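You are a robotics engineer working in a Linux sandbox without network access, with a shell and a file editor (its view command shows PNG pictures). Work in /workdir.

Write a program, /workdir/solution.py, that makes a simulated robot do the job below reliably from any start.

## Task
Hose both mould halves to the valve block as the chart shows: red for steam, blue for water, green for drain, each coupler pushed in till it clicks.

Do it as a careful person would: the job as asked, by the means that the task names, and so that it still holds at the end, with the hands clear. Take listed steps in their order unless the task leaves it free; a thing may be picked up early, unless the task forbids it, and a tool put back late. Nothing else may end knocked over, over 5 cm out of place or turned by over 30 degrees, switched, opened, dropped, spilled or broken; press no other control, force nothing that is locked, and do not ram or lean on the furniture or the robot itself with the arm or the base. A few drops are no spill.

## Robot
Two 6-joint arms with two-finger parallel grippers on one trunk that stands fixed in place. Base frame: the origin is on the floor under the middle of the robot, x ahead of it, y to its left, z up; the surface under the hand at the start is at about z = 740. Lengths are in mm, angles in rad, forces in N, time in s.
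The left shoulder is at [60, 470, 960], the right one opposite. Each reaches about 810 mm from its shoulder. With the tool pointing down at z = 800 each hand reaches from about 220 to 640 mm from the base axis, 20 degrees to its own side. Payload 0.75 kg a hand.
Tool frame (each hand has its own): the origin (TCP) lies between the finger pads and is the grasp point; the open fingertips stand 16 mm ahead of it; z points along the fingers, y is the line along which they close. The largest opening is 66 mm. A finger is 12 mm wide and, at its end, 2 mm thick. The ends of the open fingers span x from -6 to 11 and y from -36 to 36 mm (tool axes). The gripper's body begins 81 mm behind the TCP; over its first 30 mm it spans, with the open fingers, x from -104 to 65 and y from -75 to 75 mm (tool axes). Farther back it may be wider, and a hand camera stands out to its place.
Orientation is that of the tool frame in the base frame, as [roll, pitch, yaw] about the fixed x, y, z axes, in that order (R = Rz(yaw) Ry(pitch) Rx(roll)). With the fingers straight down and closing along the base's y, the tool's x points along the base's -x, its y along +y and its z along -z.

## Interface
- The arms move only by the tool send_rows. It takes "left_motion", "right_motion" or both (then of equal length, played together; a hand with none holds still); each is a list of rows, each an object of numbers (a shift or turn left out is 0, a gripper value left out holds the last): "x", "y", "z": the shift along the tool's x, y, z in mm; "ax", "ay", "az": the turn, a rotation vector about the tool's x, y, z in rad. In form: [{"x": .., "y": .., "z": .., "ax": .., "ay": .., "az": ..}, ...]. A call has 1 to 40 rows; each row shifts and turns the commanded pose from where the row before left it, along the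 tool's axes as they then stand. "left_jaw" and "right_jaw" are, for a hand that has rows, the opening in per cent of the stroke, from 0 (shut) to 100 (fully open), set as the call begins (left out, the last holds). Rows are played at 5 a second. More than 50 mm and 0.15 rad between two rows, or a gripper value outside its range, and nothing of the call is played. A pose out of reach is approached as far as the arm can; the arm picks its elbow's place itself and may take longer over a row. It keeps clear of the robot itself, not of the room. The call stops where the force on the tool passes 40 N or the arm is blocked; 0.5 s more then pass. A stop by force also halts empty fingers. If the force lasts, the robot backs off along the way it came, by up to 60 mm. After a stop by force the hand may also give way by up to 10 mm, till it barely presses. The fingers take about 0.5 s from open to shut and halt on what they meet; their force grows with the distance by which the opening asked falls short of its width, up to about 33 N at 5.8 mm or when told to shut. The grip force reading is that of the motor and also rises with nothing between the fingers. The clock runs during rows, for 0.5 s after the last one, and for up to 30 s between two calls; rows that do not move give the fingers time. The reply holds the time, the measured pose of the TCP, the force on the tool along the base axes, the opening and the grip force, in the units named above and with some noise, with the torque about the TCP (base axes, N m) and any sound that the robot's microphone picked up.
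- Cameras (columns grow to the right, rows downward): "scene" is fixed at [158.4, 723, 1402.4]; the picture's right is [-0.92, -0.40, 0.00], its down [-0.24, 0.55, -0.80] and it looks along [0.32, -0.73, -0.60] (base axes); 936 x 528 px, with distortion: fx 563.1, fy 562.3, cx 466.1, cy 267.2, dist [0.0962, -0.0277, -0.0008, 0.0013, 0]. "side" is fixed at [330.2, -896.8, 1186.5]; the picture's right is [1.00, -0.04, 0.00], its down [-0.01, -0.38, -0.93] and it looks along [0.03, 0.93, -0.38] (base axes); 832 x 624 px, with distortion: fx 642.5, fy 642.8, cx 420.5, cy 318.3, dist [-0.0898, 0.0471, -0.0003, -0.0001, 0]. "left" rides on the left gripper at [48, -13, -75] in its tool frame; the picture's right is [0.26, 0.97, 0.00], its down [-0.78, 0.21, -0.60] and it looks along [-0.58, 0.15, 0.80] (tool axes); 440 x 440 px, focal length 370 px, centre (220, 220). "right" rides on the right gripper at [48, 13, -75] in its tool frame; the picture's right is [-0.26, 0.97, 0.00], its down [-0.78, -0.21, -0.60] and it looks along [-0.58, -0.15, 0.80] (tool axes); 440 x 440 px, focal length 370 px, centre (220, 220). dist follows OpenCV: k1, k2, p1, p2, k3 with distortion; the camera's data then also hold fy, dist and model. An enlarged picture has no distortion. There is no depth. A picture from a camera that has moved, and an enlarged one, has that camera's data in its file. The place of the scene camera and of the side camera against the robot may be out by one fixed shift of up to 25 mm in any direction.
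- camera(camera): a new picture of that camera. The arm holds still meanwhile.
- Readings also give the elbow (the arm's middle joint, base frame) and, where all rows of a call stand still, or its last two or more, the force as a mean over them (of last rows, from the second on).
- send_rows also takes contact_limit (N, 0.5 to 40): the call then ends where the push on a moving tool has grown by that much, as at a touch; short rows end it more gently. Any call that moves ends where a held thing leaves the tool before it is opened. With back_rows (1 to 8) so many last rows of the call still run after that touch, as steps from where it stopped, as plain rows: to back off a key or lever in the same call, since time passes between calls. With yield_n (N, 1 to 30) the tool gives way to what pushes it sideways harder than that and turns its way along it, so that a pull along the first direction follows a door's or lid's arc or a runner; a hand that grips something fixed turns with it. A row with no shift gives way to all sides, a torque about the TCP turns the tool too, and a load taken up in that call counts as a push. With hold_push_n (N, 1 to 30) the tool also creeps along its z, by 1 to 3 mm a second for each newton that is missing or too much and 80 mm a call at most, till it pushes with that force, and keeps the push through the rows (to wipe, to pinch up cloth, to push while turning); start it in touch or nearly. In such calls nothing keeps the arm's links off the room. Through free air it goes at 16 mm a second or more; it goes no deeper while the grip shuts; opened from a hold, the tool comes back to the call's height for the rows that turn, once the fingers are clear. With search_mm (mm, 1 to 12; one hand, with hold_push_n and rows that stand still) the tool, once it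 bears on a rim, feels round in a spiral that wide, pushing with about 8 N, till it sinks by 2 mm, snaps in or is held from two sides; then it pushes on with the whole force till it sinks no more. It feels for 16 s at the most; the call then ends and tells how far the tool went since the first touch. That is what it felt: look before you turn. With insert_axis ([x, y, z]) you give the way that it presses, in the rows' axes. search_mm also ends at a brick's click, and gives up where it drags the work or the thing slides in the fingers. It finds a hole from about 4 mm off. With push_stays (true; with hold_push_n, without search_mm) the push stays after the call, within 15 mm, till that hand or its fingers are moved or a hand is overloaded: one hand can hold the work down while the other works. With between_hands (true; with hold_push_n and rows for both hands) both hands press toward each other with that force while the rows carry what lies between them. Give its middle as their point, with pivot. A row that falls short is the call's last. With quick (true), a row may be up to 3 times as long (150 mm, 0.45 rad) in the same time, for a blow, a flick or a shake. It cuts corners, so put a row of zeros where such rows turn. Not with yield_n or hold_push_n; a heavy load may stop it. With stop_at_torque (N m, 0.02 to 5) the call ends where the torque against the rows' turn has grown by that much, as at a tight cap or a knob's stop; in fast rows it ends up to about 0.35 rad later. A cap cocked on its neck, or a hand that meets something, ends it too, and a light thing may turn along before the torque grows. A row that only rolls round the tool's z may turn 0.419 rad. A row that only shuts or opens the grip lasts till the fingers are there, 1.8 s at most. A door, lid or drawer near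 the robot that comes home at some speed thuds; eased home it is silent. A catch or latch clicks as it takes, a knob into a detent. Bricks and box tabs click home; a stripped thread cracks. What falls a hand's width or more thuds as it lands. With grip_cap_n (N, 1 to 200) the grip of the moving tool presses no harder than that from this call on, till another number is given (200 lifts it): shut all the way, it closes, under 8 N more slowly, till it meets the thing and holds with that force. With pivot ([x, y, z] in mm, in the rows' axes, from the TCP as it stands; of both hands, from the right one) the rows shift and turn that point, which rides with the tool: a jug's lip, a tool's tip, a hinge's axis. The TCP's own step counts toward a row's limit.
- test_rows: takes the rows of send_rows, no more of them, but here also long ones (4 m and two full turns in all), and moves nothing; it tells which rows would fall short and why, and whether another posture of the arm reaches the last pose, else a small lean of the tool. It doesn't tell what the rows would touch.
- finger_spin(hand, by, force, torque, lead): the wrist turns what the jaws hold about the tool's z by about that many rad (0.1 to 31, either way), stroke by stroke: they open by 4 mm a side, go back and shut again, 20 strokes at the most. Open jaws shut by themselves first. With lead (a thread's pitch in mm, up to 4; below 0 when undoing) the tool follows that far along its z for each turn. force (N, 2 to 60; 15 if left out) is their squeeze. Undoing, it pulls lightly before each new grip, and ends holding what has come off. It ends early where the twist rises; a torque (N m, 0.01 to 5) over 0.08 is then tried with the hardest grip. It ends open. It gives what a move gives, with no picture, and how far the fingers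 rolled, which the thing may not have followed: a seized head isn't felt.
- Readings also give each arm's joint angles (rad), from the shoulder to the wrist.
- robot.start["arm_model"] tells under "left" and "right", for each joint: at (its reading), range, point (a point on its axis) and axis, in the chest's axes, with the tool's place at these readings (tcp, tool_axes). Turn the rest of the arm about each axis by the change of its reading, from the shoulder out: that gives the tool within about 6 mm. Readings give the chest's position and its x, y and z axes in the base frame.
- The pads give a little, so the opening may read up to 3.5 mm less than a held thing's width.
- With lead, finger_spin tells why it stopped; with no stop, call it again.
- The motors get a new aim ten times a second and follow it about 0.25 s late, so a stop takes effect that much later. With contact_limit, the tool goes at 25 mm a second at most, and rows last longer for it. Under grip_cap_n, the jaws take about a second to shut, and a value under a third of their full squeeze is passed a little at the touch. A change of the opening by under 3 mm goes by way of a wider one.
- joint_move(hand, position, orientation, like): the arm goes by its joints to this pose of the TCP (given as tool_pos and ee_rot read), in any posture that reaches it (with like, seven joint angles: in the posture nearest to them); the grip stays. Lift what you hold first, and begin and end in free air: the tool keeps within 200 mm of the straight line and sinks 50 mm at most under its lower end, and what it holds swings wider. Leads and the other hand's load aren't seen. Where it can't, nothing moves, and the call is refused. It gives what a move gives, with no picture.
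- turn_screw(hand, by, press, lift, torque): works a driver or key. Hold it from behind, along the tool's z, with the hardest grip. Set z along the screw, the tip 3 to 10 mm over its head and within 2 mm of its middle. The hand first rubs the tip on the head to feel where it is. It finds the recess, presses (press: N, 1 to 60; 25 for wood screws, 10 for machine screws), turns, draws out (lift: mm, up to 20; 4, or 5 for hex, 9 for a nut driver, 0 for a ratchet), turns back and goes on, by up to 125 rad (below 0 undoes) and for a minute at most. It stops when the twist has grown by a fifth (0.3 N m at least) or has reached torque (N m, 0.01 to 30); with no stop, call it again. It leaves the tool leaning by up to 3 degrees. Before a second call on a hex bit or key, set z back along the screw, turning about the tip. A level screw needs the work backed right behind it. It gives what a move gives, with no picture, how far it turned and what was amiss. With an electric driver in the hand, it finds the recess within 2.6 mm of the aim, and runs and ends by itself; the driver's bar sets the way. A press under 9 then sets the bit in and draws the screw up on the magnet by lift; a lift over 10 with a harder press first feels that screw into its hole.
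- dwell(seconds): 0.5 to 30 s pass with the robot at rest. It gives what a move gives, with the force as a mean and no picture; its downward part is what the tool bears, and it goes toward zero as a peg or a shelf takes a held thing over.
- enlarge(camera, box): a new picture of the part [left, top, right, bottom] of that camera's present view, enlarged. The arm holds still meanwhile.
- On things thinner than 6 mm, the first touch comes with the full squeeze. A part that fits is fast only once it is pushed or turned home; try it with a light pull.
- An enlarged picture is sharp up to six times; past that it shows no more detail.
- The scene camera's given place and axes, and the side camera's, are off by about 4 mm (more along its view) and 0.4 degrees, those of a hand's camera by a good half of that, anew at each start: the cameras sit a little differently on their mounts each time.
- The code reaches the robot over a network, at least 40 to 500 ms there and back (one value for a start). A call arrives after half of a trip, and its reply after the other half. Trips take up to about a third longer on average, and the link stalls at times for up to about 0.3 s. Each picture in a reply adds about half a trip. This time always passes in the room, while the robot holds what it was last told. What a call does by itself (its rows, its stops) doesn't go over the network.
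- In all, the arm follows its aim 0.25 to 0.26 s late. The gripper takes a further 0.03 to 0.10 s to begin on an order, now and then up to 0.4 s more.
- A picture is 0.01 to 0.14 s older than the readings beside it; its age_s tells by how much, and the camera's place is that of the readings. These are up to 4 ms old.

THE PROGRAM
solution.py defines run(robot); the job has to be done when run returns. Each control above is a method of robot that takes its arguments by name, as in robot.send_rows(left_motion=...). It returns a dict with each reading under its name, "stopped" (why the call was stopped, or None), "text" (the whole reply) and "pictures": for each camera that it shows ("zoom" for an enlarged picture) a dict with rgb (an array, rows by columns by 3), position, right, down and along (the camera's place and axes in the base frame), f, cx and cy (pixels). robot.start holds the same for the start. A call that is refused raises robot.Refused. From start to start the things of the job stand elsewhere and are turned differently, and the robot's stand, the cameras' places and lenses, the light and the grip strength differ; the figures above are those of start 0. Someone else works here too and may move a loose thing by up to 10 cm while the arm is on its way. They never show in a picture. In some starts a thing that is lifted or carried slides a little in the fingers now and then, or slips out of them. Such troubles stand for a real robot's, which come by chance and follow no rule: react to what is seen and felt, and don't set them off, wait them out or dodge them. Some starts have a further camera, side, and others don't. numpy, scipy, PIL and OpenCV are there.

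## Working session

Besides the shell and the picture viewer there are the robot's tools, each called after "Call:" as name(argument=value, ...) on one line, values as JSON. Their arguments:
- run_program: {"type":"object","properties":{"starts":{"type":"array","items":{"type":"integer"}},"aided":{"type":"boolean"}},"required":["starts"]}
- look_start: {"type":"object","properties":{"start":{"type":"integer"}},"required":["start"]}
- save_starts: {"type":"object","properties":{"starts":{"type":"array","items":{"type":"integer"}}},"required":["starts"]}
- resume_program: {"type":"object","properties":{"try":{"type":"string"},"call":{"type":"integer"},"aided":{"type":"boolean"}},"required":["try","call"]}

Start 0 reads:
t: 0.0
left_tool_pos: [276.9, 84.0, 1062.7]
left_ee_rot: [3.121, -0.01, 3.138]
left_force: [-0.2, 0.0, -0.2]
left_moment: [-0.02, 0.0, 0.0]
left_width: 66.0
left_gripper_force: 0.1
left_joint angles: [1.058, 0.314, 0.0, 1.138, 0.0, 1.712, 1.054]
left_elbow: [133.1, 339.9, 1226.9]
right_tool_pos: [306.8, -176.4, 1068.7]
right_ee_rot: [-3.128, -0.014, -3.138]
right_force: [0.3, 0.1, 0.8]
right_moment: [-0.05, 0.0, 0.02]
right_width: 66.0
right_gripper_force: 0.2
right_joint angles: [0.873, 0.096, 0.0, 1.424, 0.002, 1.642, 0.867]
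right_elbow: [117.0, -403.0, 1253.0]
chest position: [0.1, -0.0, 960.0]
chest axes: [[1.0, 0.0, 0.0], [0.0, 1.0, 0.0], [0.0, 0.0, 1.0]]
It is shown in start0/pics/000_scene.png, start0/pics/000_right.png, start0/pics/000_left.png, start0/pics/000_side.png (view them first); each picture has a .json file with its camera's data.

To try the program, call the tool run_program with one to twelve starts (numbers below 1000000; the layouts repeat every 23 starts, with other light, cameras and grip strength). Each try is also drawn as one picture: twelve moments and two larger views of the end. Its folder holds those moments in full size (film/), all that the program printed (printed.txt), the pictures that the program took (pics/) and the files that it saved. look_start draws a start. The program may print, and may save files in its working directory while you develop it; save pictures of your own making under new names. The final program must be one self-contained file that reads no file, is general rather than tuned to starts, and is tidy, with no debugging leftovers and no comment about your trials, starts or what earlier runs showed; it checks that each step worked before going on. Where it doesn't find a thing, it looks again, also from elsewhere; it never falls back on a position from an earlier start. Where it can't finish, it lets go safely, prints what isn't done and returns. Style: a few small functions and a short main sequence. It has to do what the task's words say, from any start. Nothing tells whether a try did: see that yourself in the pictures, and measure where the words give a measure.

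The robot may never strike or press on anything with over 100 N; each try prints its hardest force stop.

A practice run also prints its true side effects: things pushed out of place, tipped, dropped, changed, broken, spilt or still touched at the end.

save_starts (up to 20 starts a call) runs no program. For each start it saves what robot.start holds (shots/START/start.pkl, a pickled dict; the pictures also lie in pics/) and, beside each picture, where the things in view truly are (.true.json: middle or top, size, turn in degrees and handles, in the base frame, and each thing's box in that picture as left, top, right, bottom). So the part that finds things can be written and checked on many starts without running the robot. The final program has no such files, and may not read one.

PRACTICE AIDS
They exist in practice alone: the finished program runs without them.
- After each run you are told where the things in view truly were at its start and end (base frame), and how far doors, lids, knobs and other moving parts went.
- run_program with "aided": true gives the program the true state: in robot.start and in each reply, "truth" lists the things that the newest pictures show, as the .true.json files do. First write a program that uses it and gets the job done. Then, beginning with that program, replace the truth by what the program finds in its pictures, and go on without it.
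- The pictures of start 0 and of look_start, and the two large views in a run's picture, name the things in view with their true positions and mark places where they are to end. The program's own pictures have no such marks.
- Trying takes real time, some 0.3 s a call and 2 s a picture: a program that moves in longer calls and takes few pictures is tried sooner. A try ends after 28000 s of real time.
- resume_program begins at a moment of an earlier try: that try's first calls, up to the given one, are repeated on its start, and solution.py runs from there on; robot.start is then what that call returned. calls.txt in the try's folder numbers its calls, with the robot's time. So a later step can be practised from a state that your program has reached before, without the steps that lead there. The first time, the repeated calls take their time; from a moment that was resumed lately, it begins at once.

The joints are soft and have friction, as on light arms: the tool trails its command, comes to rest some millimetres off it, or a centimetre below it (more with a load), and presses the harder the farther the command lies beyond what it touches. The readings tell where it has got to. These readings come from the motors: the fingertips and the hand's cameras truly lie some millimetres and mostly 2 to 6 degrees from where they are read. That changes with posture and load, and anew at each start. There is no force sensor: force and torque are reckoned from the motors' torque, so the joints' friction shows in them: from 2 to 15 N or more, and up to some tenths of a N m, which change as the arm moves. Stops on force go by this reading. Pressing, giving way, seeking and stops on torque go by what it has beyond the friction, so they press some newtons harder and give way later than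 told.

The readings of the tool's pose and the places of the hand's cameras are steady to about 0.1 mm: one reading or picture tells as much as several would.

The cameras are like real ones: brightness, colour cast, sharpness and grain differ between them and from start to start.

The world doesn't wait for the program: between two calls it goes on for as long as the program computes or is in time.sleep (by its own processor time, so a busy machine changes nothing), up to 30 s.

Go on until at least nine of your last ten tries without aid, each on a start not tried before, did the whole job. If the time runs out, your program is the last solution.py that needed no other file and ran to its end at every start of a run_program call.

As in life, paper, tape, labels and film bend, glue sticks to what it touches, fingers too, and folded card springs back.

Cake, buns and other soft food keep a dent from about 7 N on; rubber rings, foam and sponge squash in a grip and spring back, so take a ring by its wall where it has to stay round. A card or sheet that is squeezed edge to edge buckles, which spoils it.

```bash
cd /workdir; ls -laR . | head -100; cat start0/pics/*.json; nproc; free -g; python3 -c "import cv2, scipy, numpy; print(cv2.__version__, scipy.__version__, numpy.__version__)"
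```

```text
.:
total 16
drwxr-xr-x  4 agent agent 4096 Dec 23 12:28 .
drwxr-xr-x 22 root  root  4096 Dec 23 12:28 ..
drwxr-xr-x  2 agent agent 4096 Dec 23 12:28 pics
drwxr-xr-x  3 agent agent 4096 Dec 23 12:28 start0

./pics:
total 8
drwxr-xr-x 2 agent agent 4096 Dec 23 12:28 .
drwxr-xr-x 4 agent agent 4096 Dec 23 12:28 ..

./start0:
total 12
drwxr-xr-x 3 agent agent 4096 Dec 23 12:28 .
drwxr-xr-x 4 agent agent 4096 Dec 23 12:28 ..
drwxr-xr-x 2 agent agent 4096 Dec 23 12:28 pics

./start0/pics:
total 1920
drwxr-xr-x 2 agent agent   4096 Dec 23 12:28 .
drwxr-xr-x 3 agent agent   4096 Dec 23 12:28 ..
-rw-r--r-- 1 agent agent    194 Jan  1  1970 000_left.json
-rw-r--r-- 1 agent agent 272885 Jan  1  1970 000_left.png
-rw-r--r-- 1 agent agent    197 Jan  1  1970 000_right.json
-rw-r--r-- 1 agent agent 245779 Jan  1  1970 000_right.png
-rw-r--r-- 1 agent agent    275 Jan  1  1970 000_scene.json
-rw-r--r-- 1 agent agent 745789 Jan  1  1970 000_scene.png
-rw-r--r-- 1 agent agent    275 Jan  1  1970 000_side.json
-rw-r--r-- 1 agent agent 663647 Jan  1  1970 000_side.png
{"position": [229.6, 70.9, 1138.6], "right": [-0.2542, 0.9669, 0.0224], "down": [0.7831, 0.1921, 0.5915], "along": [0.5677, 0.1679, -0.806], "f": 370.3, "cx": 220.0, "cy": 220.0, "age_s": 0.123}{"position": [259.3, -162.6, 1144.3], "right": [0.2512, 0.9678, -0.018], "down": [0.7849, -0.1927, 0.5888], "along": [0.5664, -0.1621, -0.808], "f": 370.3, "cx": 220.0, "cy": 220.0, "age_s": 0.124}{"position": [158.4, 723.0, 1402.4], "right": [-0.9162, -0.4007, 0.0], "down": [-0.2404, 0.5496, -0.8001], "along": [0.3206, -0.733, -0.5999], "f": 563.1, "cx": 466.1, "cy": 267.2, "fy": 562.3, "dist": [0.0962, -0.0277, -0.0008, 0.0013, 0], "model": "radial", "age_s": 0.133}{"position": [330.2, -896.8, 1186.5], "right": [0.9994,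 -0.035, 0.0], "down": [-0.0133, -0.3782, -0.9256], "along": [0.0324, 0.925, -0.3785], "f": 642.5, "cx": 420.5, "cy": 318.3, "fy": 642.8, "dist": [-0.0898, 0.0471, -0.0003, -0.0001, 0], "model": "radial", "age_s": 0.128}2
               total        used        free      shared  buff/cache   available
Mem:               3           0           3           0           0           3
Swap:              0           0           0
4.12.0 1.16.1 2.3.5
```

View /workdir/start0/pics/000_scene.png

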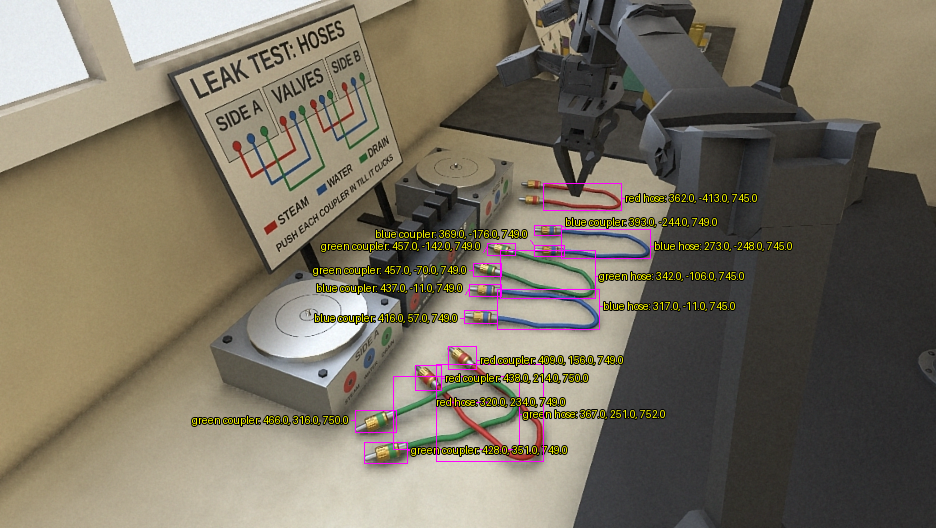

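View /workdir/start0/pics/000_side.png

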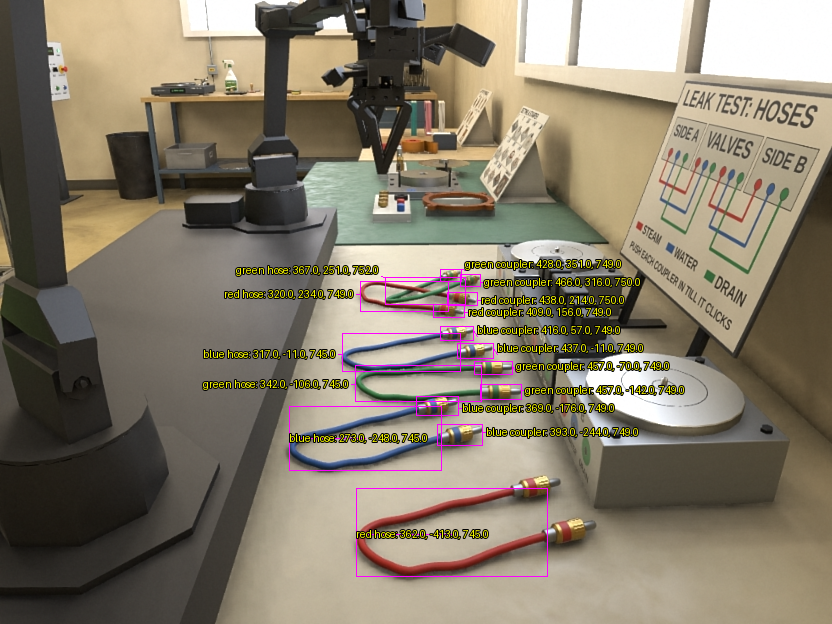

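View /workdir/start0/pics/000_left.png

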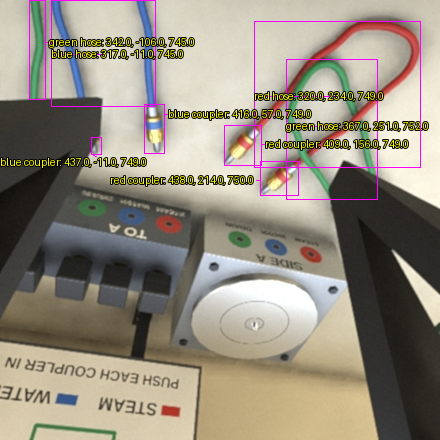

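View /workdir/start0/pics/000_right.png

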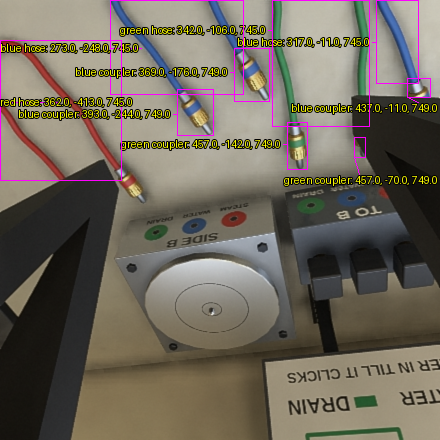

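Call:
save_starts(starts=[0,1,2,3,4,5,6,7,8,9,10,11,12,13,14,15,16,17,18,19])

```text
shots/0: start.pkl, pics/000_scene.true.json, pics/000_right.true.json, pics/000_left.true.json, pics/000_side.true.json
shots/1: start.pkl, pics/000_scene.true.json, pics/000_right.true.json, pics/000_left.true.json, pics/000_side.true.json
shots/2: start.pkl, pics/000_scene.true.json, pics/000_right.true.json, pics/000_left.true.json, pics/000_side.true.json
shots/3: start.pkl, pics/000_scene.true.json, pics/000_right.true.json, pics/000_left.true.json, pics/000_side.true.json
shots/4: start.pkl, pics/000_scene.true.json, pics/000_right.true.json, pics/000_left.true.json, pics/000_side.true.json
shots/5: start.pkl, pics/000_scene.true.json, pics/000_right.true.json, pics/000_left.true.json, pics/000_side.true.json
shots/6: start.pkl, pics/000_scene.true.json, pics/000_right.true.json, pics/000_left.true.json, pics/000_side.true.json
shots/7: start.pkl, pics/000_scene.true.json, pics/000_right.true.json, pics/000_left.true.json, pics/000_side.true.json
shots/8: start.pkl, pics/000_scene.true.json, pics/000_right.true.json, pics/000_left.true.json, pics/000_side.true.json
shots/9: start.pkl, pics/000_scene.true.json, pics/000_right.true.json, pics/000_left.true.json, pics/000_side.true.json
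shots/10: start.pkl, pics/000_scene.true.json, pics/000_right.true.json, pics/000_left.true.json, pics/000_side.true.json
shots/11: start.pkl, pics/000_scene.true.json, pics/000_right.true.json, pics/000_left.true.json, pics/000_side.true.json
shots/12: start.pkl, pics/000_scene.true.json, pics/000_right.true.json, pics/000_left.true.json, pics/000_side.true.json
shots/13: start.pkl, pics/000_scene.true.json, pics/000_right.true.json, pics/000_left.true.json, pics/000_side.true.json
shots/14: start.pkl, pics/000_scene.true.json, pics/000_right.true.json, pics/000_left.true.json, pics/000_side.true.json
shots/15: start.pkl, pics/000_scene.true.json, pics/000_right.true.json, pics/000_left.true.json, pics/000_side.true.json
shots/16: start.pkl, pics/000_scene.true.json, pics/000_right.true.json, pics/000_left.true.json, pics/000_side.true.json
shots/17: start.pkl, pics/000_scene.true.json, pics/000_right.true.json, pics/000_left.true.json, pics/000_side.true.json
shots/18: start.pkl, pics/000_scene.true.json, pics/000_right.true.json, pics/000_left.true.json, pics/000_side.true.json
shots/19: start.pkl, pics/000_scene.true.json, pics/000_right.true.json, pics/000_left.true.json, pics/000_side.true.json
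```

Call:
save_starts(starts=[20,21,22,23,24,25,26,27,28,29,30,31,32,33,34,35,36,37,38,39])

```text
shots/20: start.pkl, pics/000_scene.true.json, pics/000_right.true.json, pics/000_left.true.json, pics/000_side.true.json
shots/21: start.pkl, pics/000_scene.true.json, pics/000_right.true.json, pics/000_left.true.json, pics/000_side.true.json
shots/22: start.pkl, pics/000_scene.true.json, pics/000_right.true.json, pics/000_left.true.json, pics/000_side.true.json
shots/23: start.pkl, pics/000_scene.true.json, pics/000_right.true.json, pics/000_left.true.json, pics/000_side.true.json
shots/24: start.pkl, pics/000_scene.true.json, pics/000_right.true.json, pics/000_left.true.json, pics/000_side.true.json
shots/25: start.pkl, pics/000_scene.true.json, pics/000_right.true.json, pics/000_left.true.json, pics/000_side.true.json
shots/26: start.pkl, pics/000_scene.true.json, pics/000_right.true.json, pics/000_left.true.json, pics/000_side.true.json
shots/27: start.pkl, pics/000_scene.true.json, pics/000_right.true.json, pics/000_left.true.json, pics/000_side.true.json
shots/28: start.pkl, pics/000_scene.true.json, pics/000_right.true.json, pics/000_left.true.json, pics/000_side.true.json
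shots/29: start.pkl, pics/000_scene.true.json, pics/000_right.true.json, pics/000_left.true.json, pics/000_side.true.json
shots/30: start.pkl, pics/000_scene.true.json, pics/000_right.true.json, pics/000_left.true.json, pics/000_side.true.json
shots/31: start.pkl, pics/000_scene.true.json, pics/000_right.true.json, pics/000_left.true.json, pics/000_side.true.json
shots/32: start.pkl, pics/000_scene.true.json, pics/000_right.true.json, pics/000_left.true.json, pics/000_side.true.json
shots/33: start.pkl, pics/000_scene.true.json, pics/000_right.true.json, pics/000_left.true.json, pics/000_side.true.json
shots/34: start.pkl, pics/000_scene.true.json, pics/000_right.true.json, pics/000_left.true.json, pics/000_side.true.json
shots/35: start.pkl, pics/000_scene.true.json, pics/000_right.true.json, pics/000_left.true.json, pics/000_side.true.json
shots/36: start.pkl, pics/000_scene.true.json, pics/000_right.true.json, pics/000_left.true.json, pics/000_side.true.json
shots/37: start.pkl, pics/000_scene.true.json, pics/000_right.true.json, pics/000_left.true.json, pics/000_side.true.json
shots/38: start.pkl, pics/000_scene.true.json, pics/000_right.true.json, pics/000_left.true.json, pics/000_side.true.json
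shots/39: start.pkl, pics/000_scene.true.json, pics/000_right.true.json, pics/000_left.true.json, pics/000_side.true.json
```

```bash
cd /workdir; ls -la shots/0 shots/0/pics; cat shots/0/pics/*.true.json; python3 -c "
import pickle
d=pickle.load(open('shots/0/start.pkl','rb'))
for k,v in d.items():
    if k=='pictures':
        for c,p in v.items():
            print(c,{a:(b if a!='rgb' else b.shape) for a,b in p.items()})
    else: print(k,':',v)
"
```

```text
shots/0:
total 4124
drwxr-xr-x  3 agent agent    4096 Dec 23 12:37 .
drwxr-xr-x 42 agent agent    4096 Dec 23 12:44 ..
drwxr-xr-x  2 agent agent    4096 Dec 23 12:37 pics
-rw-r--r--  1 agent agent 4206913 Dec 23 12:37 start.pkl

shots/0/pics:
total 1948
drwxr-xr-x 2 agent agent   4096 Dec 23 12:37 .
drwxr-xr-x 3 agent agent   4096 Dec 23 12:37 ..
-rw-r--r-- 1 agent agent    194 Jan  1  1970 000_left.json
-rw-r--r-- 1 agent agent 271439 Jan  1  1970 000_left.png
-rw-r--r-- 1 agent agent   2757 Jan  1  1970 000_left.true.json
-rw-r--r-- 1 agent agent    197 Jan  1  1970 000_right.json
-rw-r--r-- 1 agent agent 241807 Jan  1  1970 000_right.png
-rw-r--r-- 1 agent agent   2782 Jan  1  1970 000_right.true.json
-rw-r--r-- 1 agent agent    275 Jan  1  1970 000_scene.json
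-rw-r--r-- 1 agent agent 758425 Jan  1  1970 000_scene.png
-rw-r--r-- 1 agent agent   3000 Jan  1  1970 000_scene.true.json
-rw-r--r-- 1 agent agent    275 Jan  1  1970 000_side.json
-rw-r--r-- 1 agent agent 670493 Jan  1  1970 000_side.png
-rw-r--r-- 1 agent agent   3000 Jan  1  1970 000_side.true.json
{"time_s": 0.0, "things": [{"name": "green hose", "centre": [367.0, 251.0, 752.0], "corners": [[298.0, 214.0, 746.0], [353.0, 192.0, 761.0], [449.0, 297.0, 753.0], [410.0, 334.0, 749.0]], "top_z": 761.0, "box": [286, 59, 377, 199]}, {"name": "green coupler", "centre": [428.0, 351.0, 749.0], "size": [19.0, 19.0, 55.0], "yaw": -47.0, "tilt": 90, "foot_top_z": [738.0, 761.0]}, {"name": "green coupler", "centre": [466.0, 316.0, 750.0], "size": [19.0, 19.0, 55.0], "yaw": -40.0, "tilt": 84, "foot_top_z": [735.0, 765.0]}, {"name": "red hose", "centre": [320.0, 234.0, 749.0], "corners": [[257.0, 228.0, 745.0], [385.0, 166.0, 749.0], [415.0, 226.0, 750.0], [264.0, 290.0, 753.0]], "top_z": 754.0, "box": [254, 21, 420, 167]}, {"name": "red coupler", "centre": [438.0, 214.0, 750.0], "size": [19.0, 19.0, 55.0], "yaw": -117.0, "tilt": 88, "foot_top_z": [738.0, 762.0], "box": [260, 161, 298, 195]}, {"name": "red coupler", "centre": [409.0, 156.0, 749.0], "size": [19.0, 19.0, 55.0], "yaw": -112.0, "tilt": 90, "foot_top_z": [739.0, 760.0], "box": [224, 125, 261, 165]}, {"name": "blue hose", "centre": [317.0, -11.0, 745.0], "corners": [[238.0, -8.0, 744.0], [275.0, -57.0, 744.0], [413.0, -19.0, 749.0], [391.0, 50.0, 749.0]], "top_z": 749.0, "box": [51, 0, 155, 106]}, {"name": "blue coupler", "centre": [416.0, 57.0, 749.0], "size": [19.0, 19.0, 55.0], "yaw": -73.0, "tilt": 90, "foot_top_z": [740.0, 759.0], "box": [144, 104, 164, 153]}, {"name": "blue coupler", "centre": [437.0, -11.0, 749.0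], "size": [19.0, 19.0, 55.0], "yaw": -73.0, "tilt": 90, "foot_top_z": [740.0, 759.0], "box": [91, 137, 101, 154]}, {"name": "green hose", "centre": [342.0, -106.0, 745.0], "corners": [[267.0, -80.0, 744.0], [288.0, -138.0, 744.0], [431.0, -142.0, 749.0], [431.0, -70.0, 749.0]], "top_z": 749.0, "box": [29, 0, 45, 99]}, {"name": "green coupler", "centre": [457.0, -70.0, 749.0], "size": [19.0, 19.0, 55.0], "yaw": -90.0, "tilt": 90, "foot_top_z": [740.0, 759.0]}, {"name": "green coupler", "centre": [457.0, -142.0, 749.0], "size": [19.0, 19.0, 55.0], "yaw": -90.0, "tilt": 90, "foot_top_z": [740.0, 759.0]}, {"name": "blue hose", "centre": [273.0, -248.0, 745.0], "corners": [[194.0, -249.0, 744.0], [233.0, -297.0, 744.0], [369.0, -252.0, 749.0], [345.0, -185.0, 749.0]], "top_z": 749.0}, {"name": "blue coupler", "centre": [369.0, -176.0, 749.0], "size": [19.0, 19.0, 55.0], "yaw": -70.0, "tilt": 90, "foot_top_z": [740.0, 759.0]}, {"name": "blue coupler", "centre": [393.0, -244.0, 749.0], "size": [19.0, 19.0, 55.0], "yaw": -70.0, "tilt": 90, "foot_top_z": [740.0, 759.0]}, {"name": "red hose", "centre": [362.0, -413.0, 745.0], "corners": [[284.0, -408.0, 744.0], [319.0, -458.0, 744.0], [458.0, -425.0, 749.0], [439.0, -355.0, 749.0]], "top_z": 749.0}]}{"time_s": 0.0, "things": [{"name": "green hose", "centre": [367.0, 251.0, 752.0], "corners": [[298.0, 214.0, 746.0], [353.0, 192.0, 761.0], [449.0, 297.0, 753.0], [410.0, 334.0, 749.0]], "top_z": 761.0}, {"name": "green coupler", "centre": [428.0, 351.0, 749.0], "size": [19.0, 19.0, 55.0], "yaw": -47.0, "tilt": 90, "foot_top_z": [738.0, 761.0]}, {"name": "green coupler", "centre": [466.0, 316.0, 750.0], "size": [19.0, 19.0, 55.0], "yaw": -40.0, "tilt": 84, "foot_top_z": [735.0, 765.0]}, {"name": "red hose", "centre": [320.0, 234.0, 749.0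], "corners": [[257.0, 228.0, 745.0], [385.0, 166.0, 749.0], [415.0, 226.0, 750.0], [264.0, 290.0, 753.0]], "top_z": 754.0}, {"name": "red coupler", "centre": [438.0, 214.0, 750.0], "size": [19.0, 19.0, 55.0], "yaw": -117.0, "tilt": 88, "foot_top_z": [738.0, 762.0]}, {"name": "red coupler", "centre": [409.0, 156.0, 749.0], "size": [19.0, 19.0, 55.0], "yaw": -112.0, "tilt": 90, "foot_top_z": [739.0, 760.0]}, {"name": "blue hose", "centre": [317.0, -11.0, 745.0], "corners": [[238.0, -8.0, 744.0], [275.0, -57.0, 744.0], [413.0, -19.0, 749.0], [391.0, 50.0, 749.0]], "top_z": 749.0, "box": [376, 0, 418, 83]}, {"name": "blue coupler", "centre": [416.0, 57.0, 749.0], "size": [19.0, 19.0, 55.0], "yaw": -73.0, "tilt": 90, "foot_top_z": [740.0, 759.0]}, {"name": "blue coupler", "centre": [437.0, -11.0, 749.0], "size": [19.0, 19.0, 55.0], "yaw": -73.0, "tilt": 90, "foot_top_z": [740.0, 759.0], "box": [407, 78, 430, 97]}, {"name": "green hose", "centre": [342.0, -106.0, 745.0], "corners": [[267.0, -80.0, 744.0], [288.0, -138.0, 744.0], [431.0, -142.0, 749.0], [431.0, -70.0, 749.0]], "top_z": 749.0, "box": [272, 0, 369, 126]}, {"name": "green coupler", "centre": [457.0, -70.0, 749.0], "size": [19.0, 19.0, 55.0], "yaw": -90.0, "tilt": 90, "foot_top_z": [740.0, 759.0], "box": [354, 137, 365, 157]}, {"name": "green coupler", "centre": [457.0, -142.0, 749.0], "size": [19.0, 19.0, 55.0], "yaw": -90.0, "tilt": 90, "foot_top_z": [740.0, 759.0], "box": [287, 122, 307, 169]}, {"name": "blue hose", "centre": [273.0, -248.0, 745.0], "corners": [[194.0, -249.0, 744.0], [233.0, -297.0, 744.0], [369.0, -252.0, 749.0], [345.0, -185.0, 749.0]], "top_z": 749.0, "box": [110, 0, 243, 94]}, {"name": "blue coupler", "centre": [369.0, -176.0, 749.0], "size": [19.0, 19.0, 55.0], "yaw": -70.0, "tilt": 90, "foot_top_z":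 [740.0, 759.0], "box": [234, 48, 269, 101]}, {"name": "blue coupler", "centre": [393.0, -244.0, 749.0], "size": [19.0, 19.0, 55.0], "yaw": -70.0, "tilt": 90, "foot_top_z": [740.0, 759.0], "box": [177, 89, 213, 135]}, {"name": "red hose", "centre": [362.0, -413.0, 745.0], "corners": [[284.0, -408.0, 744.0], [319.0, -458.0, 744.0], [458.0, -425.0, 749.0], [439.0, -355.0, 749.0]], "top_z": 749.0, "box": [0, 40, 121, 180]}]}{"time_s": 0.0, "things": [{"name": "green hose", "centre": [367.0, 251.0, 752.0], "corners": [[298.0, 214.0, 746.0], [353.0, 192.0, 761.0], [449.0, 297.0, 753.0], [410.0, 334.0, 749.0]], "top_z": 761.0, "box": [393, 376, 519, 449]}, {"name": "green coupler", "centre": [428.0, 351.0, 749.0], "size": [19.0, 19.0, 55.0], "yaw": -47.0, "tilt": 90, "foot_top_z": [738.0, 761.0], "box": [364, 442, 407, 463]}, {"name": "green coupler", "centre": [466.0, 316.0, 750.0], "size": [19.0, 19.0, 55.0], "yaw": -40.0, "tilt": 84, "foot_top_z": [735.0, 765.0], "box": [355, 410, 396, 432]}, {"name": "red hose", "centre": [320.0, 234.0, 749.0], "corners": [[257.0, 228.0, 745.0], [385.0, 166.0, 749.0], [415.0, 226.0, 750.0], [264.0, 290.0, 753.0]], "top_z": 754.0, "box": [436, 364, 543, 461]}, {"name": "red coupler", "centre": [438.0, 214.0, 750.0], "size": [19.0, 19.0, 55.0], "yaw": -117.0, "tilt": 88, "foot_top_z": [738.0, 762.0], "box": [415, 365, 441, 390]}, {"name": "red coupler", "centre": [409.0, 156.0, 749.0], "size": [19.0, 19.0, 55.0], "yaw": -112.0, "tilt": 90, "foot_top_z": [739.0, 760.0], "box": [448, 346, 476, 369]}, {"name": "blue hose", "centre": [317.0, -11.0, 745.0], "corners": [[238.0, -8.0, 744.0], [275.0, -57.0, 744.0], [413.0, -19.0, 749.0], [391.0, 50.0, 749.0]], "top_z": 749.0, "box": [497, 289, 599, 329]}, {"name": "blue coupler", "centre": [416.0,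 57.0, 749.0], "size": [19.0, 19.0, 55.0], "yaw": -73.0, "tilt": 90, "foot_top_z": [740.0, 759.0], "box": [464, 310, 497, 323]}, {"name": "blue coupler", "centre": [437.0, -11.0, 749.0], "size": [19.0, 19.0, 55.0], "yaw": -73.0, "tilt": 90, "foot_top_z": [740.0, 759.0], "box": [469, 284, 501, 296]}, {"name": "green hose", "centre": [342.0, -106.0, 745.0], "corners": [[267.0, -80.0, 744.0], [288.0, -138.0, 744.0], [431.0, -142.0, 749.0], [431.0, -70.0, 749.0]], "top_z": 749.0, "box": [500, 250, 595, 298]}, {"name": "green coupler", "centre": [457.0, -70.0, 749.0], "size": [19.0, 19.0, 55.0], "yaw": -90.0, "tilt": 90, "foot_top_z": [740.0, 759.0], "box": [473, 263, 501, 276]}, {"name": "green coupler", "centre": [457.0, -142.0, 749.0], "size": [19.0, 19.0, 55.0], "yaw": -90.0, "tilt": 90, "foot_top_z": [740.0, 759.0], "box": [487, 243, 515, 255]}, {"name": "blue hose", "centre": [273.0, -248.0, 745.0], "corners": [[194.0, -249.0, 744.0], [233.0, -297.0, 744.0], [369.0, -252.0, 749.0], [345.0, -185.0, 749.0]], "top_z": 749.0, "box": [561, 229, 650, 258]}, {"name": "blue coupler", "centre": [369.0, -176.0, 749.0], "size": [19.0, 19.0, 55.0], "yaw": -70.0, "tilt": 90, "foot_top_z": [740.0, 759.0], "box": [534, 245, 564, 256]}, {"name": "blue coupler", "centre": [393.0, -244.0, 749.0], "size": [19.0, 19.0, 55.0], "yaw": -70.0, "tilt": 90, "foot_top_z": [740.0, 759.0], "box": [534, 225, 561, 235]}, {"name": "red hose", "centre": [362.0, -413.0, 745.0], "corners": [[284.0, -408.0, 744.0], [319.0, -458.0, 744.0], [458.0, -425.0, 749.0], [439.0, -355.0, 749.0]], "top_z": 749.0, "box": [543, 183, 621, 210]}]}{"time_s": 0.0, "things": [{"name": "green hose", "centre": [367.0, 251.0, 752.0], "corners": [[298.0, 214.0, 746.0], [353.0, 192.0, 761.0], [449.0, 297.0, 753.0], [410.0, 334.0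, 749.0]], "top_z": 761.0, "box": [385, 277, 465, 304]}, {"name": "green coupler", "centre": [428.0, 351.0, 749.0], "size": [19.0, 19.0, 55.0], "yaw": -47.0, "tilt": 90, "foot_top_z": [738.0, 761.0], "box": [440, 269, 461, 281]}, {"name": "green coupler", "centre": [466.0, 316.0, 750.0], "size": [19.0, 19.0, 55.0], "yaw": -40.0, "tilt": 84, "foot_top_z": [735.0, 765.0], "box": [460, 274, 480, 286]}, {"name": "red hose", "centre": [320.0, 234.0, 749.0], "corners": [[257.0, 228.0, 745.0], [385.0, 166.0, 749.0], [415.0, 226.0, 750.0], [264.0, 290.0, 753.0]], "top_z": 754.0, "box": [360, 281, 448, 311]}, {"name": "red coupler", "centre": [438.0, 214.0, 750.0], "size": [19.0, 19.0, 55.0], "yaw": -117.0, "tilt": 88, "foot_top_z": [738.0, 762.0], "box": [447, 292, 477, 305]}, {"name": "red coupler", "centre": [409.0, 156.0, 749.0], "size": [19.0, 19.0, 55.0], "yaw": -112.0, "tilt": 90, "foot_top_z": [739.0, 760.0], "box": [433, 304, 464, 317]}, {"name": "blue hose", "centre": [317.0, -11.0, 745.0], "corners": [[238.0, -8.0, 744.0], [275.0, -57.0, 744.0], [413.0, -19.0, 749.0], [391.0, 50.0, 749.0]], "top_z": 749.0, "box": [342, 333, 460, 371]}, {"name": "blue coupler", "centre": [416.0, 57.0, 749.0], "size": [19.0, 19.0, 55.0], "yaw": -73.0, "tilt": 90, "foot_top_z": [740.0, 759.0], "box": [440, 326, 473, 340]}, {"name": "blue coupler", "centre": [437.0, -11.0, 749.0], "size": [19.0, 19.0, 55.0], "yaw": -73.0, "tilt": 90, "foot_top_z": [740.0, 759.0], "box": [457, 343, 493, 358]}, {"name": "green hose", "centre": [342.0, -106.0, 745.0], "corners": [[267.0, -80.0, 744.0], [288.0, -138.0, 744.0], [431.0, -142.0, 749.0], [431.0, -70.0, 749.0]], "top_z": 749.0, "box": [355, 365, 481, 401]}, {"name": "green coupler", "centre": [457.0, -70.0, 749.0], "size": [19.0, 19.0, 55.0], "yaw":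 -90.0, "tilt": 90, "foot_top_z": [740.0, 759.0], "box": [474, 361, 512, 374]}, {"name": "green coupler", "centre": [457.0, -142.0, 749.0], "size": [19.0, 19.0, 55.0], "yaw": -90.0, "tilt": 90, "foot_top_z": [740.0, 759.0], "box": [480, 384, 521, 399]}, {"name": "blue hose", "centre": [273.0, -248.0, 745.0], "corners": [[194.0, -249.0, 744.0], [233.0, -297.0, 744.0], [369.0, -252.0, 749.0], [345.0, -185.0, 749.0]], "top_z": 749.0, "box": [289, 406, 441, 470]}, {"name": "blue coupler", "centre": [369.0, -176.0, 749.0], "size": [19.0, 19.0, 55.0], "yaw": -70.0, "tilt": 90, "foot_top_z": [740.0, 759.0], "box": [416, 396, 458, 415]}, {"name": "blue coupler", "centre": [393.0, -244.0, 749.0], "size": [19.0, 19.0, 55.0], "yaw": -70.0, "tilt": 90, "foot_top_z": [740.0, 759.0], "box": [437, 424, 482, 445]}, {"name": "red hose", "centre": [362.0, -413.0, 745.0], "corners": [[284.0, -408.0, 744.0], [319.0, -458.0, 744.0], [458.0, -425.0, 749.0], [439.0, -355.0, 749.0]], "top_z": 749.0, "box": [356, 488, 547, 576]}]}stopped : None
text : t: 0.0
left_tool_pos: [276.9, 84.0, 1062.7]
left_ee_rot: [3.121, -0.01, 3.138]
left_force: [-0.2, 0.0, -0.2]
left_moment: [-0.02, 0.0, 0.0]
left_width: 66.0
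left_gripper_force: 0.1
left_joint angles: [1.058, 0.314, 0.0, 1.138, 0.0, 1.712, 1.054]
left_elbow: [133.1, 339.9, 1226.9]
right_tool_pos: [306.8, -176.4, 1068.7]
right_ee_rot: [-3.128, -0.014, -3.138]
right_force: [0.3, 0.1, 0.8]
right_moment: [-0.05, 0.0, 0.02]
right_width: 66.0
right_gripper_force: 0.2
right_joint angles: [0.873, 0.096, 0.0, 1.424, 0.002, 1.642, 0.867]
right_elbow: [117.0, -403.0, 1253.0]
chest position: [0.1, -0.0, 960.0]
chest axes: [[1.0, 0.0, 0.0], [0.0, 1.0, 0.0], [0.0, 0.0, 1.0]]
t : 0.0
left_tool_pos : [276.9, 84.0, 1062.7]
left_ee_rot : [3.121, -0.01, 3.138]
left_force : [-0.2, 0.0, -0.2]
left_moment : [-0.02, 0.0, 0.0]
left_width : 66.0
left_gripper_force : 0.1
left_joint angles : [1.058, 0.314, 0.0, 1.138, 0.0, 1.712, 1.054]
left_elbow : [133.1, 339.9, 1226.9]
right_tool_pos : [306.8, -176.4, 1068.7]
right_ee_rot : [-3.128, -0.014, -3.138]
right_force : [0.3, 0.1, 0.8]
right_moment : [-0.05, 0.0, 0.02]
right_width : 66.0
right_gripper_force : 0.2
right_joint angles : [0.873, 0.096, 0.0, 1.424, 0.002, 1.642, 0.867]
right_elbow : [117.0, -403.0, 1253.0]
chest position : [0.1, -0.0, 960.0]
chest axes : [[1.0, 0.0, 0.0], [0.0, 1.0, 0.0], [0.0, 0.0, 1.0]]
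scene {'position': array([ 158.4,  723. , 1402.4]), 'right': array([-0.9162, -0.4007,  0.    ]), 'down': array([-0.2404,  0.5496, -0.8001]), 'along': array([ 0.3206, -0.733 , -0.5999]), 'f': 563.1, 'cx': 466.1, 'cy': 267.2, 'fy': 562.3, 'dist': array([ 0.0962, -0.0277, -0.0008,  0.0013,  0.    ]), 'model': 'radial', 'age_s': 0.133, 'rgb': (528, 936, 3)}
right {'position': array([ 259.3, -162.6, 1144.3]), 'right': array([ 0.2512,  0.9678, -0.018 ]), 'down': array([ 0.7849, -0.1927,  0.5888]), 'along': array([ 0.5664, -0.1621, -0.808 ]), 'f': 370.3, 'cx': 220.0, 'cy': 220.0, 'age_s': 0.124, 'rgb': (440, 440, 3)}
left {'position': array([ 229.6,   70.9, 1138.6]), 'right': array([-0.2542,  0.9669,  0.0224]), 'down': array([0.7831, 0.1921, 0.5915]), 'along': array([ 0.5677,  0.1679, -0.806 ]), 'f': 370.3, 'cx': 220.0, 'cy': 220.0, 'age_s': 0.123, 'rgb': (440, 440, 3)}
side {'position': array([ 330.2, -896.8, 1186.5]), 'right': array([ 0.9994, -0.035 ,  0.    ]), 'down': array([-0.0133, -0.3782, -0.9256]), 'along': array([ 0.0324,  0.925 , -0.3785]), 'f': 642.5, 'cx': 420.5, 'cy': 318.3, 'fy': 642.8, 'dist': array([-0.0898,  0.0471, -0.0003, -0.0001,  0.    ]), 'model': 'radial', 'age_s': 0.128, 'rgb': (624, 832, 3)}
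arm_model : {'left': {'at': [1.05819, 0.31433, 0.0, 1.13778, 0.00052, 1.71287, 1.05418], 'range': [[-3.05433, 3.05433], [-1.81514, 1.22173], [0.0, 0.0], [0.03491, 3.10669], [-3.05433, 3.05433], [-1.8326, 2.19911], [-3.05433, 3.05433]], 'point': [[60.0, 470.0, -48.1], [60.0, 470.0, 0.0], [60.0, 470.0, 0.0], [133.3, 339.8, 266.9], [230.6, 166.7, 290.6], [279.3, 80.2, 302.4], [278.1, 82.3, 197.7]], 'axis': [[0.0, 0.0, -1.0], [0.8715, 0.4904, 0.0], [0.0, 0.0, 0.0], [0.8715, 0.4904, 0.0], [-0.4869, 0.8654, -0.1184], [0.8715, 0.4903, -0.0005], [0.012, -0.0202, 0.9997]], 'slides': [False, False, False, False, False, False, False], 'tcp': [277.0, 84.2, 102.7], 'tool_axes': [[-0.9999, 0.0033, 0.0112], [0.0035, 0.9998, 0.0201], [-0.0112, 0.0202, -0.9997]]}, 'right': {'at': [0.87197, 0.09564, 0.0, 1.42401, 0.0014, 1.64218, 0.86795], 'range': [[-3.05433, 3.05433], [-1.81514, 1.22173], [0.0, 0.0], [0.03491, 3.10669], [-3.05433, 3.05433], [-1.8326, 2.19911], [-3.05433, 3.05433]], 'point': [[60.0, -470.0, -48.0], [60.0, -470.0, 0.0], [60.0, -470.0, 0.0], [116.6, -402.7, 292.9], [245.1, -249.7, 303.2], [309.3, -173.3, 308.3], [307.8, -174.8, 203.5]], 'axis': [[0.0, 0.0, 1.0], [-0.7656, 0.6433, 0.0], [0.0, 0.0, 0.0], [-0.7656, 0.6433, 0.0], [0.6424, 0.7646, 0.0511], [-0.7657, 0.6432, 0.0014], [-0.0141, -0.0147, -0.9998]], 'slides': [False, False, False, False, False, False, False], 'tcp': [306.6, -176.2, 108.6], 'tool_axes': [[-0.9999, -0.0033, 0.0133], [-0.0035, 0.9999, -0.0146], [-0.0133, -0.0147, -0.9998]]}}
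```

```bash
cd /workdir; mkdir -p w; cat > w/mont.py <<'EOF'
import pickle, cv2, numpy as np, sys
def load(s): return pickle.load(open(f'/workdir/shots/{s}/start.pkl','rb'))
if __name__=='__main__':
    for s in range(40):
        d=load(s)
        print(s, list(d['pictures']), d['left_tool_pos'], d['right_tool_pos'], d['chest position'], d['pictures']['scene']['position'], d['pictures']['scene']['rgb'].shape, d['pictures']['left']['rgb'].shape, d['pictures']['left']['f'],d['pictures']['right']['f'], d['pictures'].get('side',{}).get('position'))
    for k in range(0,24,6):
        ims=[]
        for s in range(k,k+6):
            im=load(s)['pictures']['scene']['rgb'][:,:,::-1]
            im=cv2.resize(im,(936,528)).copy()
            cv2.putText(im,str(s),(10,30),0,1,(0,0,255),2)
            ims.append(im)
        cv2.imwrite(f'w/m{k}.jpg',np.vstack([np.hstack(ims[i:i+2]) for i in (0,2,4)]))
EOF
python3 w/mont.py
```

```text
0 ['scene', 'right', 'left', 'side'] [276.9, 84.0, 1062.7] [306.8, -176.4, 1068.7] [0.1, -0.0, 960.0] [ 158.4  723.  1402.4] (528, 936, 3) (440, 440, 3) 370.3 370.3 [ 330.2 -896.8 1186.5]
1 ['scene', 'right', 'left', 'side'] [369.0, 195.3, 1028.5] [281.7, -60.0, 1050.2] [-0.0, -0.1, 959.9] [ 253.3  859.1 1232.9] (528, 936, 3) (440, 440, 3) 370.3 370.3 [ 238.6 -833.3 1259.6]
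2 ['scene', 'right', 'left', 'side'] [314.7, 161.9, 1047.0] [329.6, -125.3, 1003.3] [-0.1, 0.1, 960.0] [ 572.2  516.2 1632.6] (528, 936, 3) (440, 440, 3) 370.3 370.3 [  87.2 -789.7 1268.4]
3 ['scene', 'right', 'left', 'side'] [324.8, 140.4, 1030.9] [306.5, -176.9, 1116.7] [-0.1, 0.0, 960.1] [ 210.1  899.1 1137.9] (528, 936, 3) (440, 440, 3) 370.3 370.3 [ 167.5 -872.2 1176.3]
4 ['scene', 'right', 'left', 'side'] [351.5, 356.3, 1130.7] [348.2, -45.1, 1001.6] [-0.1, -0.1, 960.0] [ 193.7  948.3 1232. ] (528, 936, 3) (440, 440, 3) 370.3 370.3 [ 301.7 -730.2 1232.1]
5 ['scene', 'right', 'left', 'side'] [317.2, 157.1, 1042.3] [279.6, -71.9, 1066.4] [0.1, 0.1, 960.0] [ 246.9  892.5 1162.8] (528, 936, 3) (440, 440, 3) 370.3 370.3 [ 155.4 -770.5 1268.6]
6 ['scene', 'right', 'left', 'side'] [332.9, 254.6, 1108.6] [350.0, -36.0, 1001.6] [0.1, 0.1, 960.2] [ 121.2 -790.8 1326. ] (528, 936, 3) (440, 440, 3) 370.3 370.3 [  -69.6 -1452.1  1623.7]
7 ['scene', 'right', 'left', 'side'] [323.7, 363.9, 1107.3] [285.0, -39.8, 1037.6] [-0.1, -0.1, 959.9] [ 244.7 -713.4 1143.4] (528, 936, 3) (440, 440, 3) 370.3 370.3 [ 156.8  946.9 1285.3]
8 ['scene', 'right', 'left', 'side'] [305.8, 286.2, 1109.7] [343.1, -79.6, 1034.1] [-0.0, -0.2, 960.2] [ 245.9  107.3 1838.3] (528, 936, 3) (440, 440, 3) 370.3 370.3 [ 151.7  904.  1309.6]
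9 ['scene', 'right', 'left', 'side'] [277.5, 83.2, 1071.7] [373.9, -184.7, 1002.9] [0.1, -0.1, 960.0] [  79.3  769.5 1247. ] (528, 936, 3) (440, 440, 3) 370.3 370.3 [-153.1 1438.2 1494. ]
10 ['scene', 'right', 'left', 'side'] [358.2, 216.2, 1048.6] [331.5, -121.1, 1037.4] [-0.2, 0.1, 960.0] [ 130.3  831.  1382.4] (528, 936, 3) (440, 440, 3) 370.3 370.3 [ 277.3 -815.1 1126.1]
11 ['scene', 'right', 'left', 'side'] [332.0, 255.1, 1073.9] [287.1, -0.0, 1001.4] [-0.2, 0.1, 960.0] [ 203.4  965.8 1272.1] (528, 936, 3) (440, 440, 3) 370.3 370.3 [ 296.8 -688.1 1271.5]
12 ['scene', 'right', 'left', 'side'] [336.1, 344.7, 1062.2] [287.3, 6.1, 1047.8] [0.1, 0.1, 959.9] [ 180.3  929.8 1278.2] (528, 936, 3) (440, 440, 3) 370.3 370.3 [ 327.4 -686.9 1277.7]
13 ['scene', 'right', 'left', 'side'] [350.7, 228.3, 1077.7] [344.5, -70.0, 1001.8] [0.0, -0.1, 960.1] [ 242.   913.8 1223.4] (528, 936, 3) (440, 440, 3) 370.3 370.3 [ 242.9 -814.3 1081.2]
14 ['scene', 'right', 'left', 'side'] [395.1, 352.4, 1104.2] [349.3, -39.8, 1001.7] [-0.1, 0.0, 960.0] [ 238.2  962.1 1176.8] (528, 936, 3) (440, 440, 3) 370.3 370.3 [ 262.7 -683.9 1176.9]
15 ['scene', 'right', 'left', 'side'] [305.9, 179.2, 1091.2] [270.2, -101.8, 1076.4] [-0.0, -0.1, 959.9] [ 255.9  871.2 1198.6] (528, 936, 3) (440, 440, 3) 370.3 370.3 [ 235.  -827.1 1248.7]
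16 ['scene', 'right', 'left', 'side'] [357.3, 217.5, 1038.2] [339.7, -95.0, 1042.3] [-0.1, 0.0, 959.9] [ 255.8 1001.7 1140.3] (528, 936, 3) (440, 440, 3) 370.3 370.3 [ 223.3 -767.5 1303.3]
17 ['scene', 'right', 'left', 'side'] [323.1, 144.1, 1003.6] [342.1, -82.8, 1002.2] [-0.1, 0.1, 960.0] [ 103.4 -840.2 1109.2] (528, 936, 3) (440, 440, 3) 370.3 370.3 [  88.3  350.4 2144.2]
18 ['scene', 'right', 'left', 'side'] [430.5, 343.3, 1051.5] [347.8, -50.9, 1001.6] [-0.1, -0.1, 959.8] [  45.   813.1 1394.1] (528, 936, 3) (440, 440, 3) 370.3 370.3 [-442.4 2641.4 1647.7]
19 ['scene', 'right', 'left', 'side'] [278.0, 220.3, 1127.7] [287.2, 7.5, 1041.6] [0.2, 0.1, 960.0] [ 296.6  981.9 1233.9] (528, 936, 3) (440, 440, 3) 370.3 370.3 [ 207.4 -673.1 1233.9]
20 ['scene', 'right', 'left', 'side'] [307.8, 174.9, 1057.6] [281.0, -66.3, 1077.3] [-0.1, -0.1, 960.1] [ 167.8  855.8 1166.4] (528, 936, 3) (440, 440, 3) 370.3 370.3 [ -20.6 1515.8 1488.5]
21 ['scene', 'right', 'left', 'side'] [366.1, 380.3, 1115.7] [287.3, 1.3, 1022.8] [0.0, 0.0, 960.0] [ 222.1 1021.2 1137.3] (528, 936, 3) (440, 440, 3) 370.3 370.3 [ 152.6 -771.6 1117.9]
22 ['scene', 'right', 'left', 'side'] [329.3, 128.5, 1042.6] [303.0, -183.1, 1108.9] [-0.1, -0.2, 959.9] [ 498.1 -186.2 1853. ] (528, 936, 3) (440, 440, 3) 370.3 370.3 [ 108.1 -860.7 1249.1]
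23 ['scene', 'right', 'left', 'side'] [333.6, 116.1, 1003.0] [330.4, -123.0, 1002.8] [-0.3, -0.1, 960.0] [ 242.2  837.2 1169.4] (528, 936, 3) (440, 440, 3) 370.3 370.3 [ 154.2 -854.3 1241.3]
24 ['scene', 'right', 'left', 'side'] [305.7, 178.0, 1066.6] [282.4, -57.1, 1078.5] [0.1, -0.0, 960.0] [ 319.4  862.7 1250.9] (528, 936, 3) (440, 440, 3) 370.3 370.3 [ 174.  -820.4 1251.2]
25 ['scene', 'right', 'left', 'side'] [268.6, 108.3, 1064.8] [272.3, -96.6, 1064.1] [0.1, 0.1, 959.9] [ 268.4  -45.3 1829.9] (528, 936, 3) (440, 440, 3) 370.3 370.3 [  62.  -784.3 1258.9]
26 ['scene', 'right', 'left', 'side'] [316.2, 159.0, 1024.9] [329.4, -125.9, 1032.4] [-0.0, -0.0, 960.0] [ 444.3   25.  1871.3] (528, 936, 3) (440, 440, 3) 370.3 370.3 [    3.9 -1060.   1554.2]
27 ['scene', 'right', 'left', 'side'] [283.8, 212.7, 1121.1] [351.1, -9.8, 1001.1] [-0.2, -0.2, 960.0] [ 158.8  971.  1107.5] (528, 936, 3) (440, 440, 3) 370.3 370.3 [ -44.2 1649.5 1374.2]
28 ['scene', 'right', 'left', 'side'] [313.3, 165.9, 1058.3] [278.7, -75.8, 1056.8] [0.0, -0.1, 959.9] [ 235.7  793.3 1399.3] (528, 936, 3) (440, 440, 3) 370.3 370.3 [ 124.7 -766.2 1257.8]
29 ['scene', 'right', 'left', 'side'] [330.3, 296.2, 1025.0] [284.1, -50.7, 1077.5] [0.2, 0.0, 959.9] [ 166.3  966.6 1212.5] (528, 936, 3) (440, 440, 3) 370.3 370.3 [ 200.1 -863.5 1161.2]
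30 ['scene', 'right', 'left', 'side'] [434.0, 396.4, 1040.1] [287.8, -1.5, 1064.7] [0.0, 0.1, 960.1] [ 257.6 1021.8 1090.4] (528, 936, 3) (440, 440, 3) 370.3 370.3 [ 232.   -98.2 1794.3]
31 ['scene', 'right', 'left', 'side'] [285.6, 210.2, 1132.0] [287.2, -14.4, 1058.5] [0.0, 0.0, 960.0] [ 292.1  154.9 1844.9] (528, 936, 3) (440, 440, 3) 370.3 370.3 [ 142.9 1310.7 1224.2]
32 ['scene', 'right', 'left', 'side'] [333.6, 117.9, 1043.2] [329.2, -125.8, 1003.1] [-0.1, 0.1, 960.1] [ 642.1  173.4 1796.8] (528, 936, 3) (440, 440, 3) 370.3 370.3 [ 193.6 -371.  1796.9]
33 ['scene', 'right', 'left', 'side'] [360.7, 211.8, 1004.2] [336.9, -103.7, 1002.5] [0.0, -0.1, 960.2] [ 541.2 -116.7 1836.3] (528, 936, 3) (440, 440, 3) 370.3 370.3 [ 121.2 -742.4 1246.4]
34 ['scene', 'right', 'left', 'side'] [319.5, 271.0, 1131.3] [351.4, -5.8, 1000.9] [0.1, 0.1, 960.0] [-225.4 -458.2 1149.8] (528, 936, 3) (440, 440, 3) 370.3 370.3 [ 202.  -106.5 1789.2]
35 ['scene', 'right', 'left', 'side'] [404.6, 366.4, 1061.4] [287.2, 2.8, 1026.8] [-0.1, 0.2, 960.2] [ 249.3  964.4 1231.7] (528, 936, 3) (440, 440, 3) 370.3 370.3 [ 255.2 -669.9 1292.5]
36 ['scene', 'right', 'left', 'side'] [300.1, 188.8, 1102.9] [341.8, -82.4, 1001.9] [0.0, -0.1, 960.1] [ 254.3 -192.  1802.7] (528, 936, 3) (440, 440, 3) 370.3 370.3 [ 132.4  872.  1256.7]
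37 ['scene', 'right', 'left', 'side'] [319.3, 271.1, 1112.2] [346.5, -60.8, 1002.0] [-0.0, 0.0, 960.0] [ 103.1  738.7 1498.4] (528, 936, 3) (440, 440, 3) 370.3 370.3 [-140.6 1522.1 1587.6]
38 ['scene', 'right', 'left', 'side'] [367.8, 198.9, 1039.5] [344.5, -71.5, 1001.6] [0.0, 0.0, 960.1] [ 277.1  885.9 1156.6] (528, 936, 3) (440, 440, 3) 370.3 370.3 [ 216.1 -806.8 1290.1]
39 ['scene', 'right', 'left', 'side'] [351.6, 226.7, 1077.9] [285.9, -34.3, 1052.3] [0.0, 0.0, 959.8] [ 213.3  896.7 1397.9] (528, 936, 3) (440, 440, 3) 370.3 370.3 [ 165.3 -759.4 1286.6]
```

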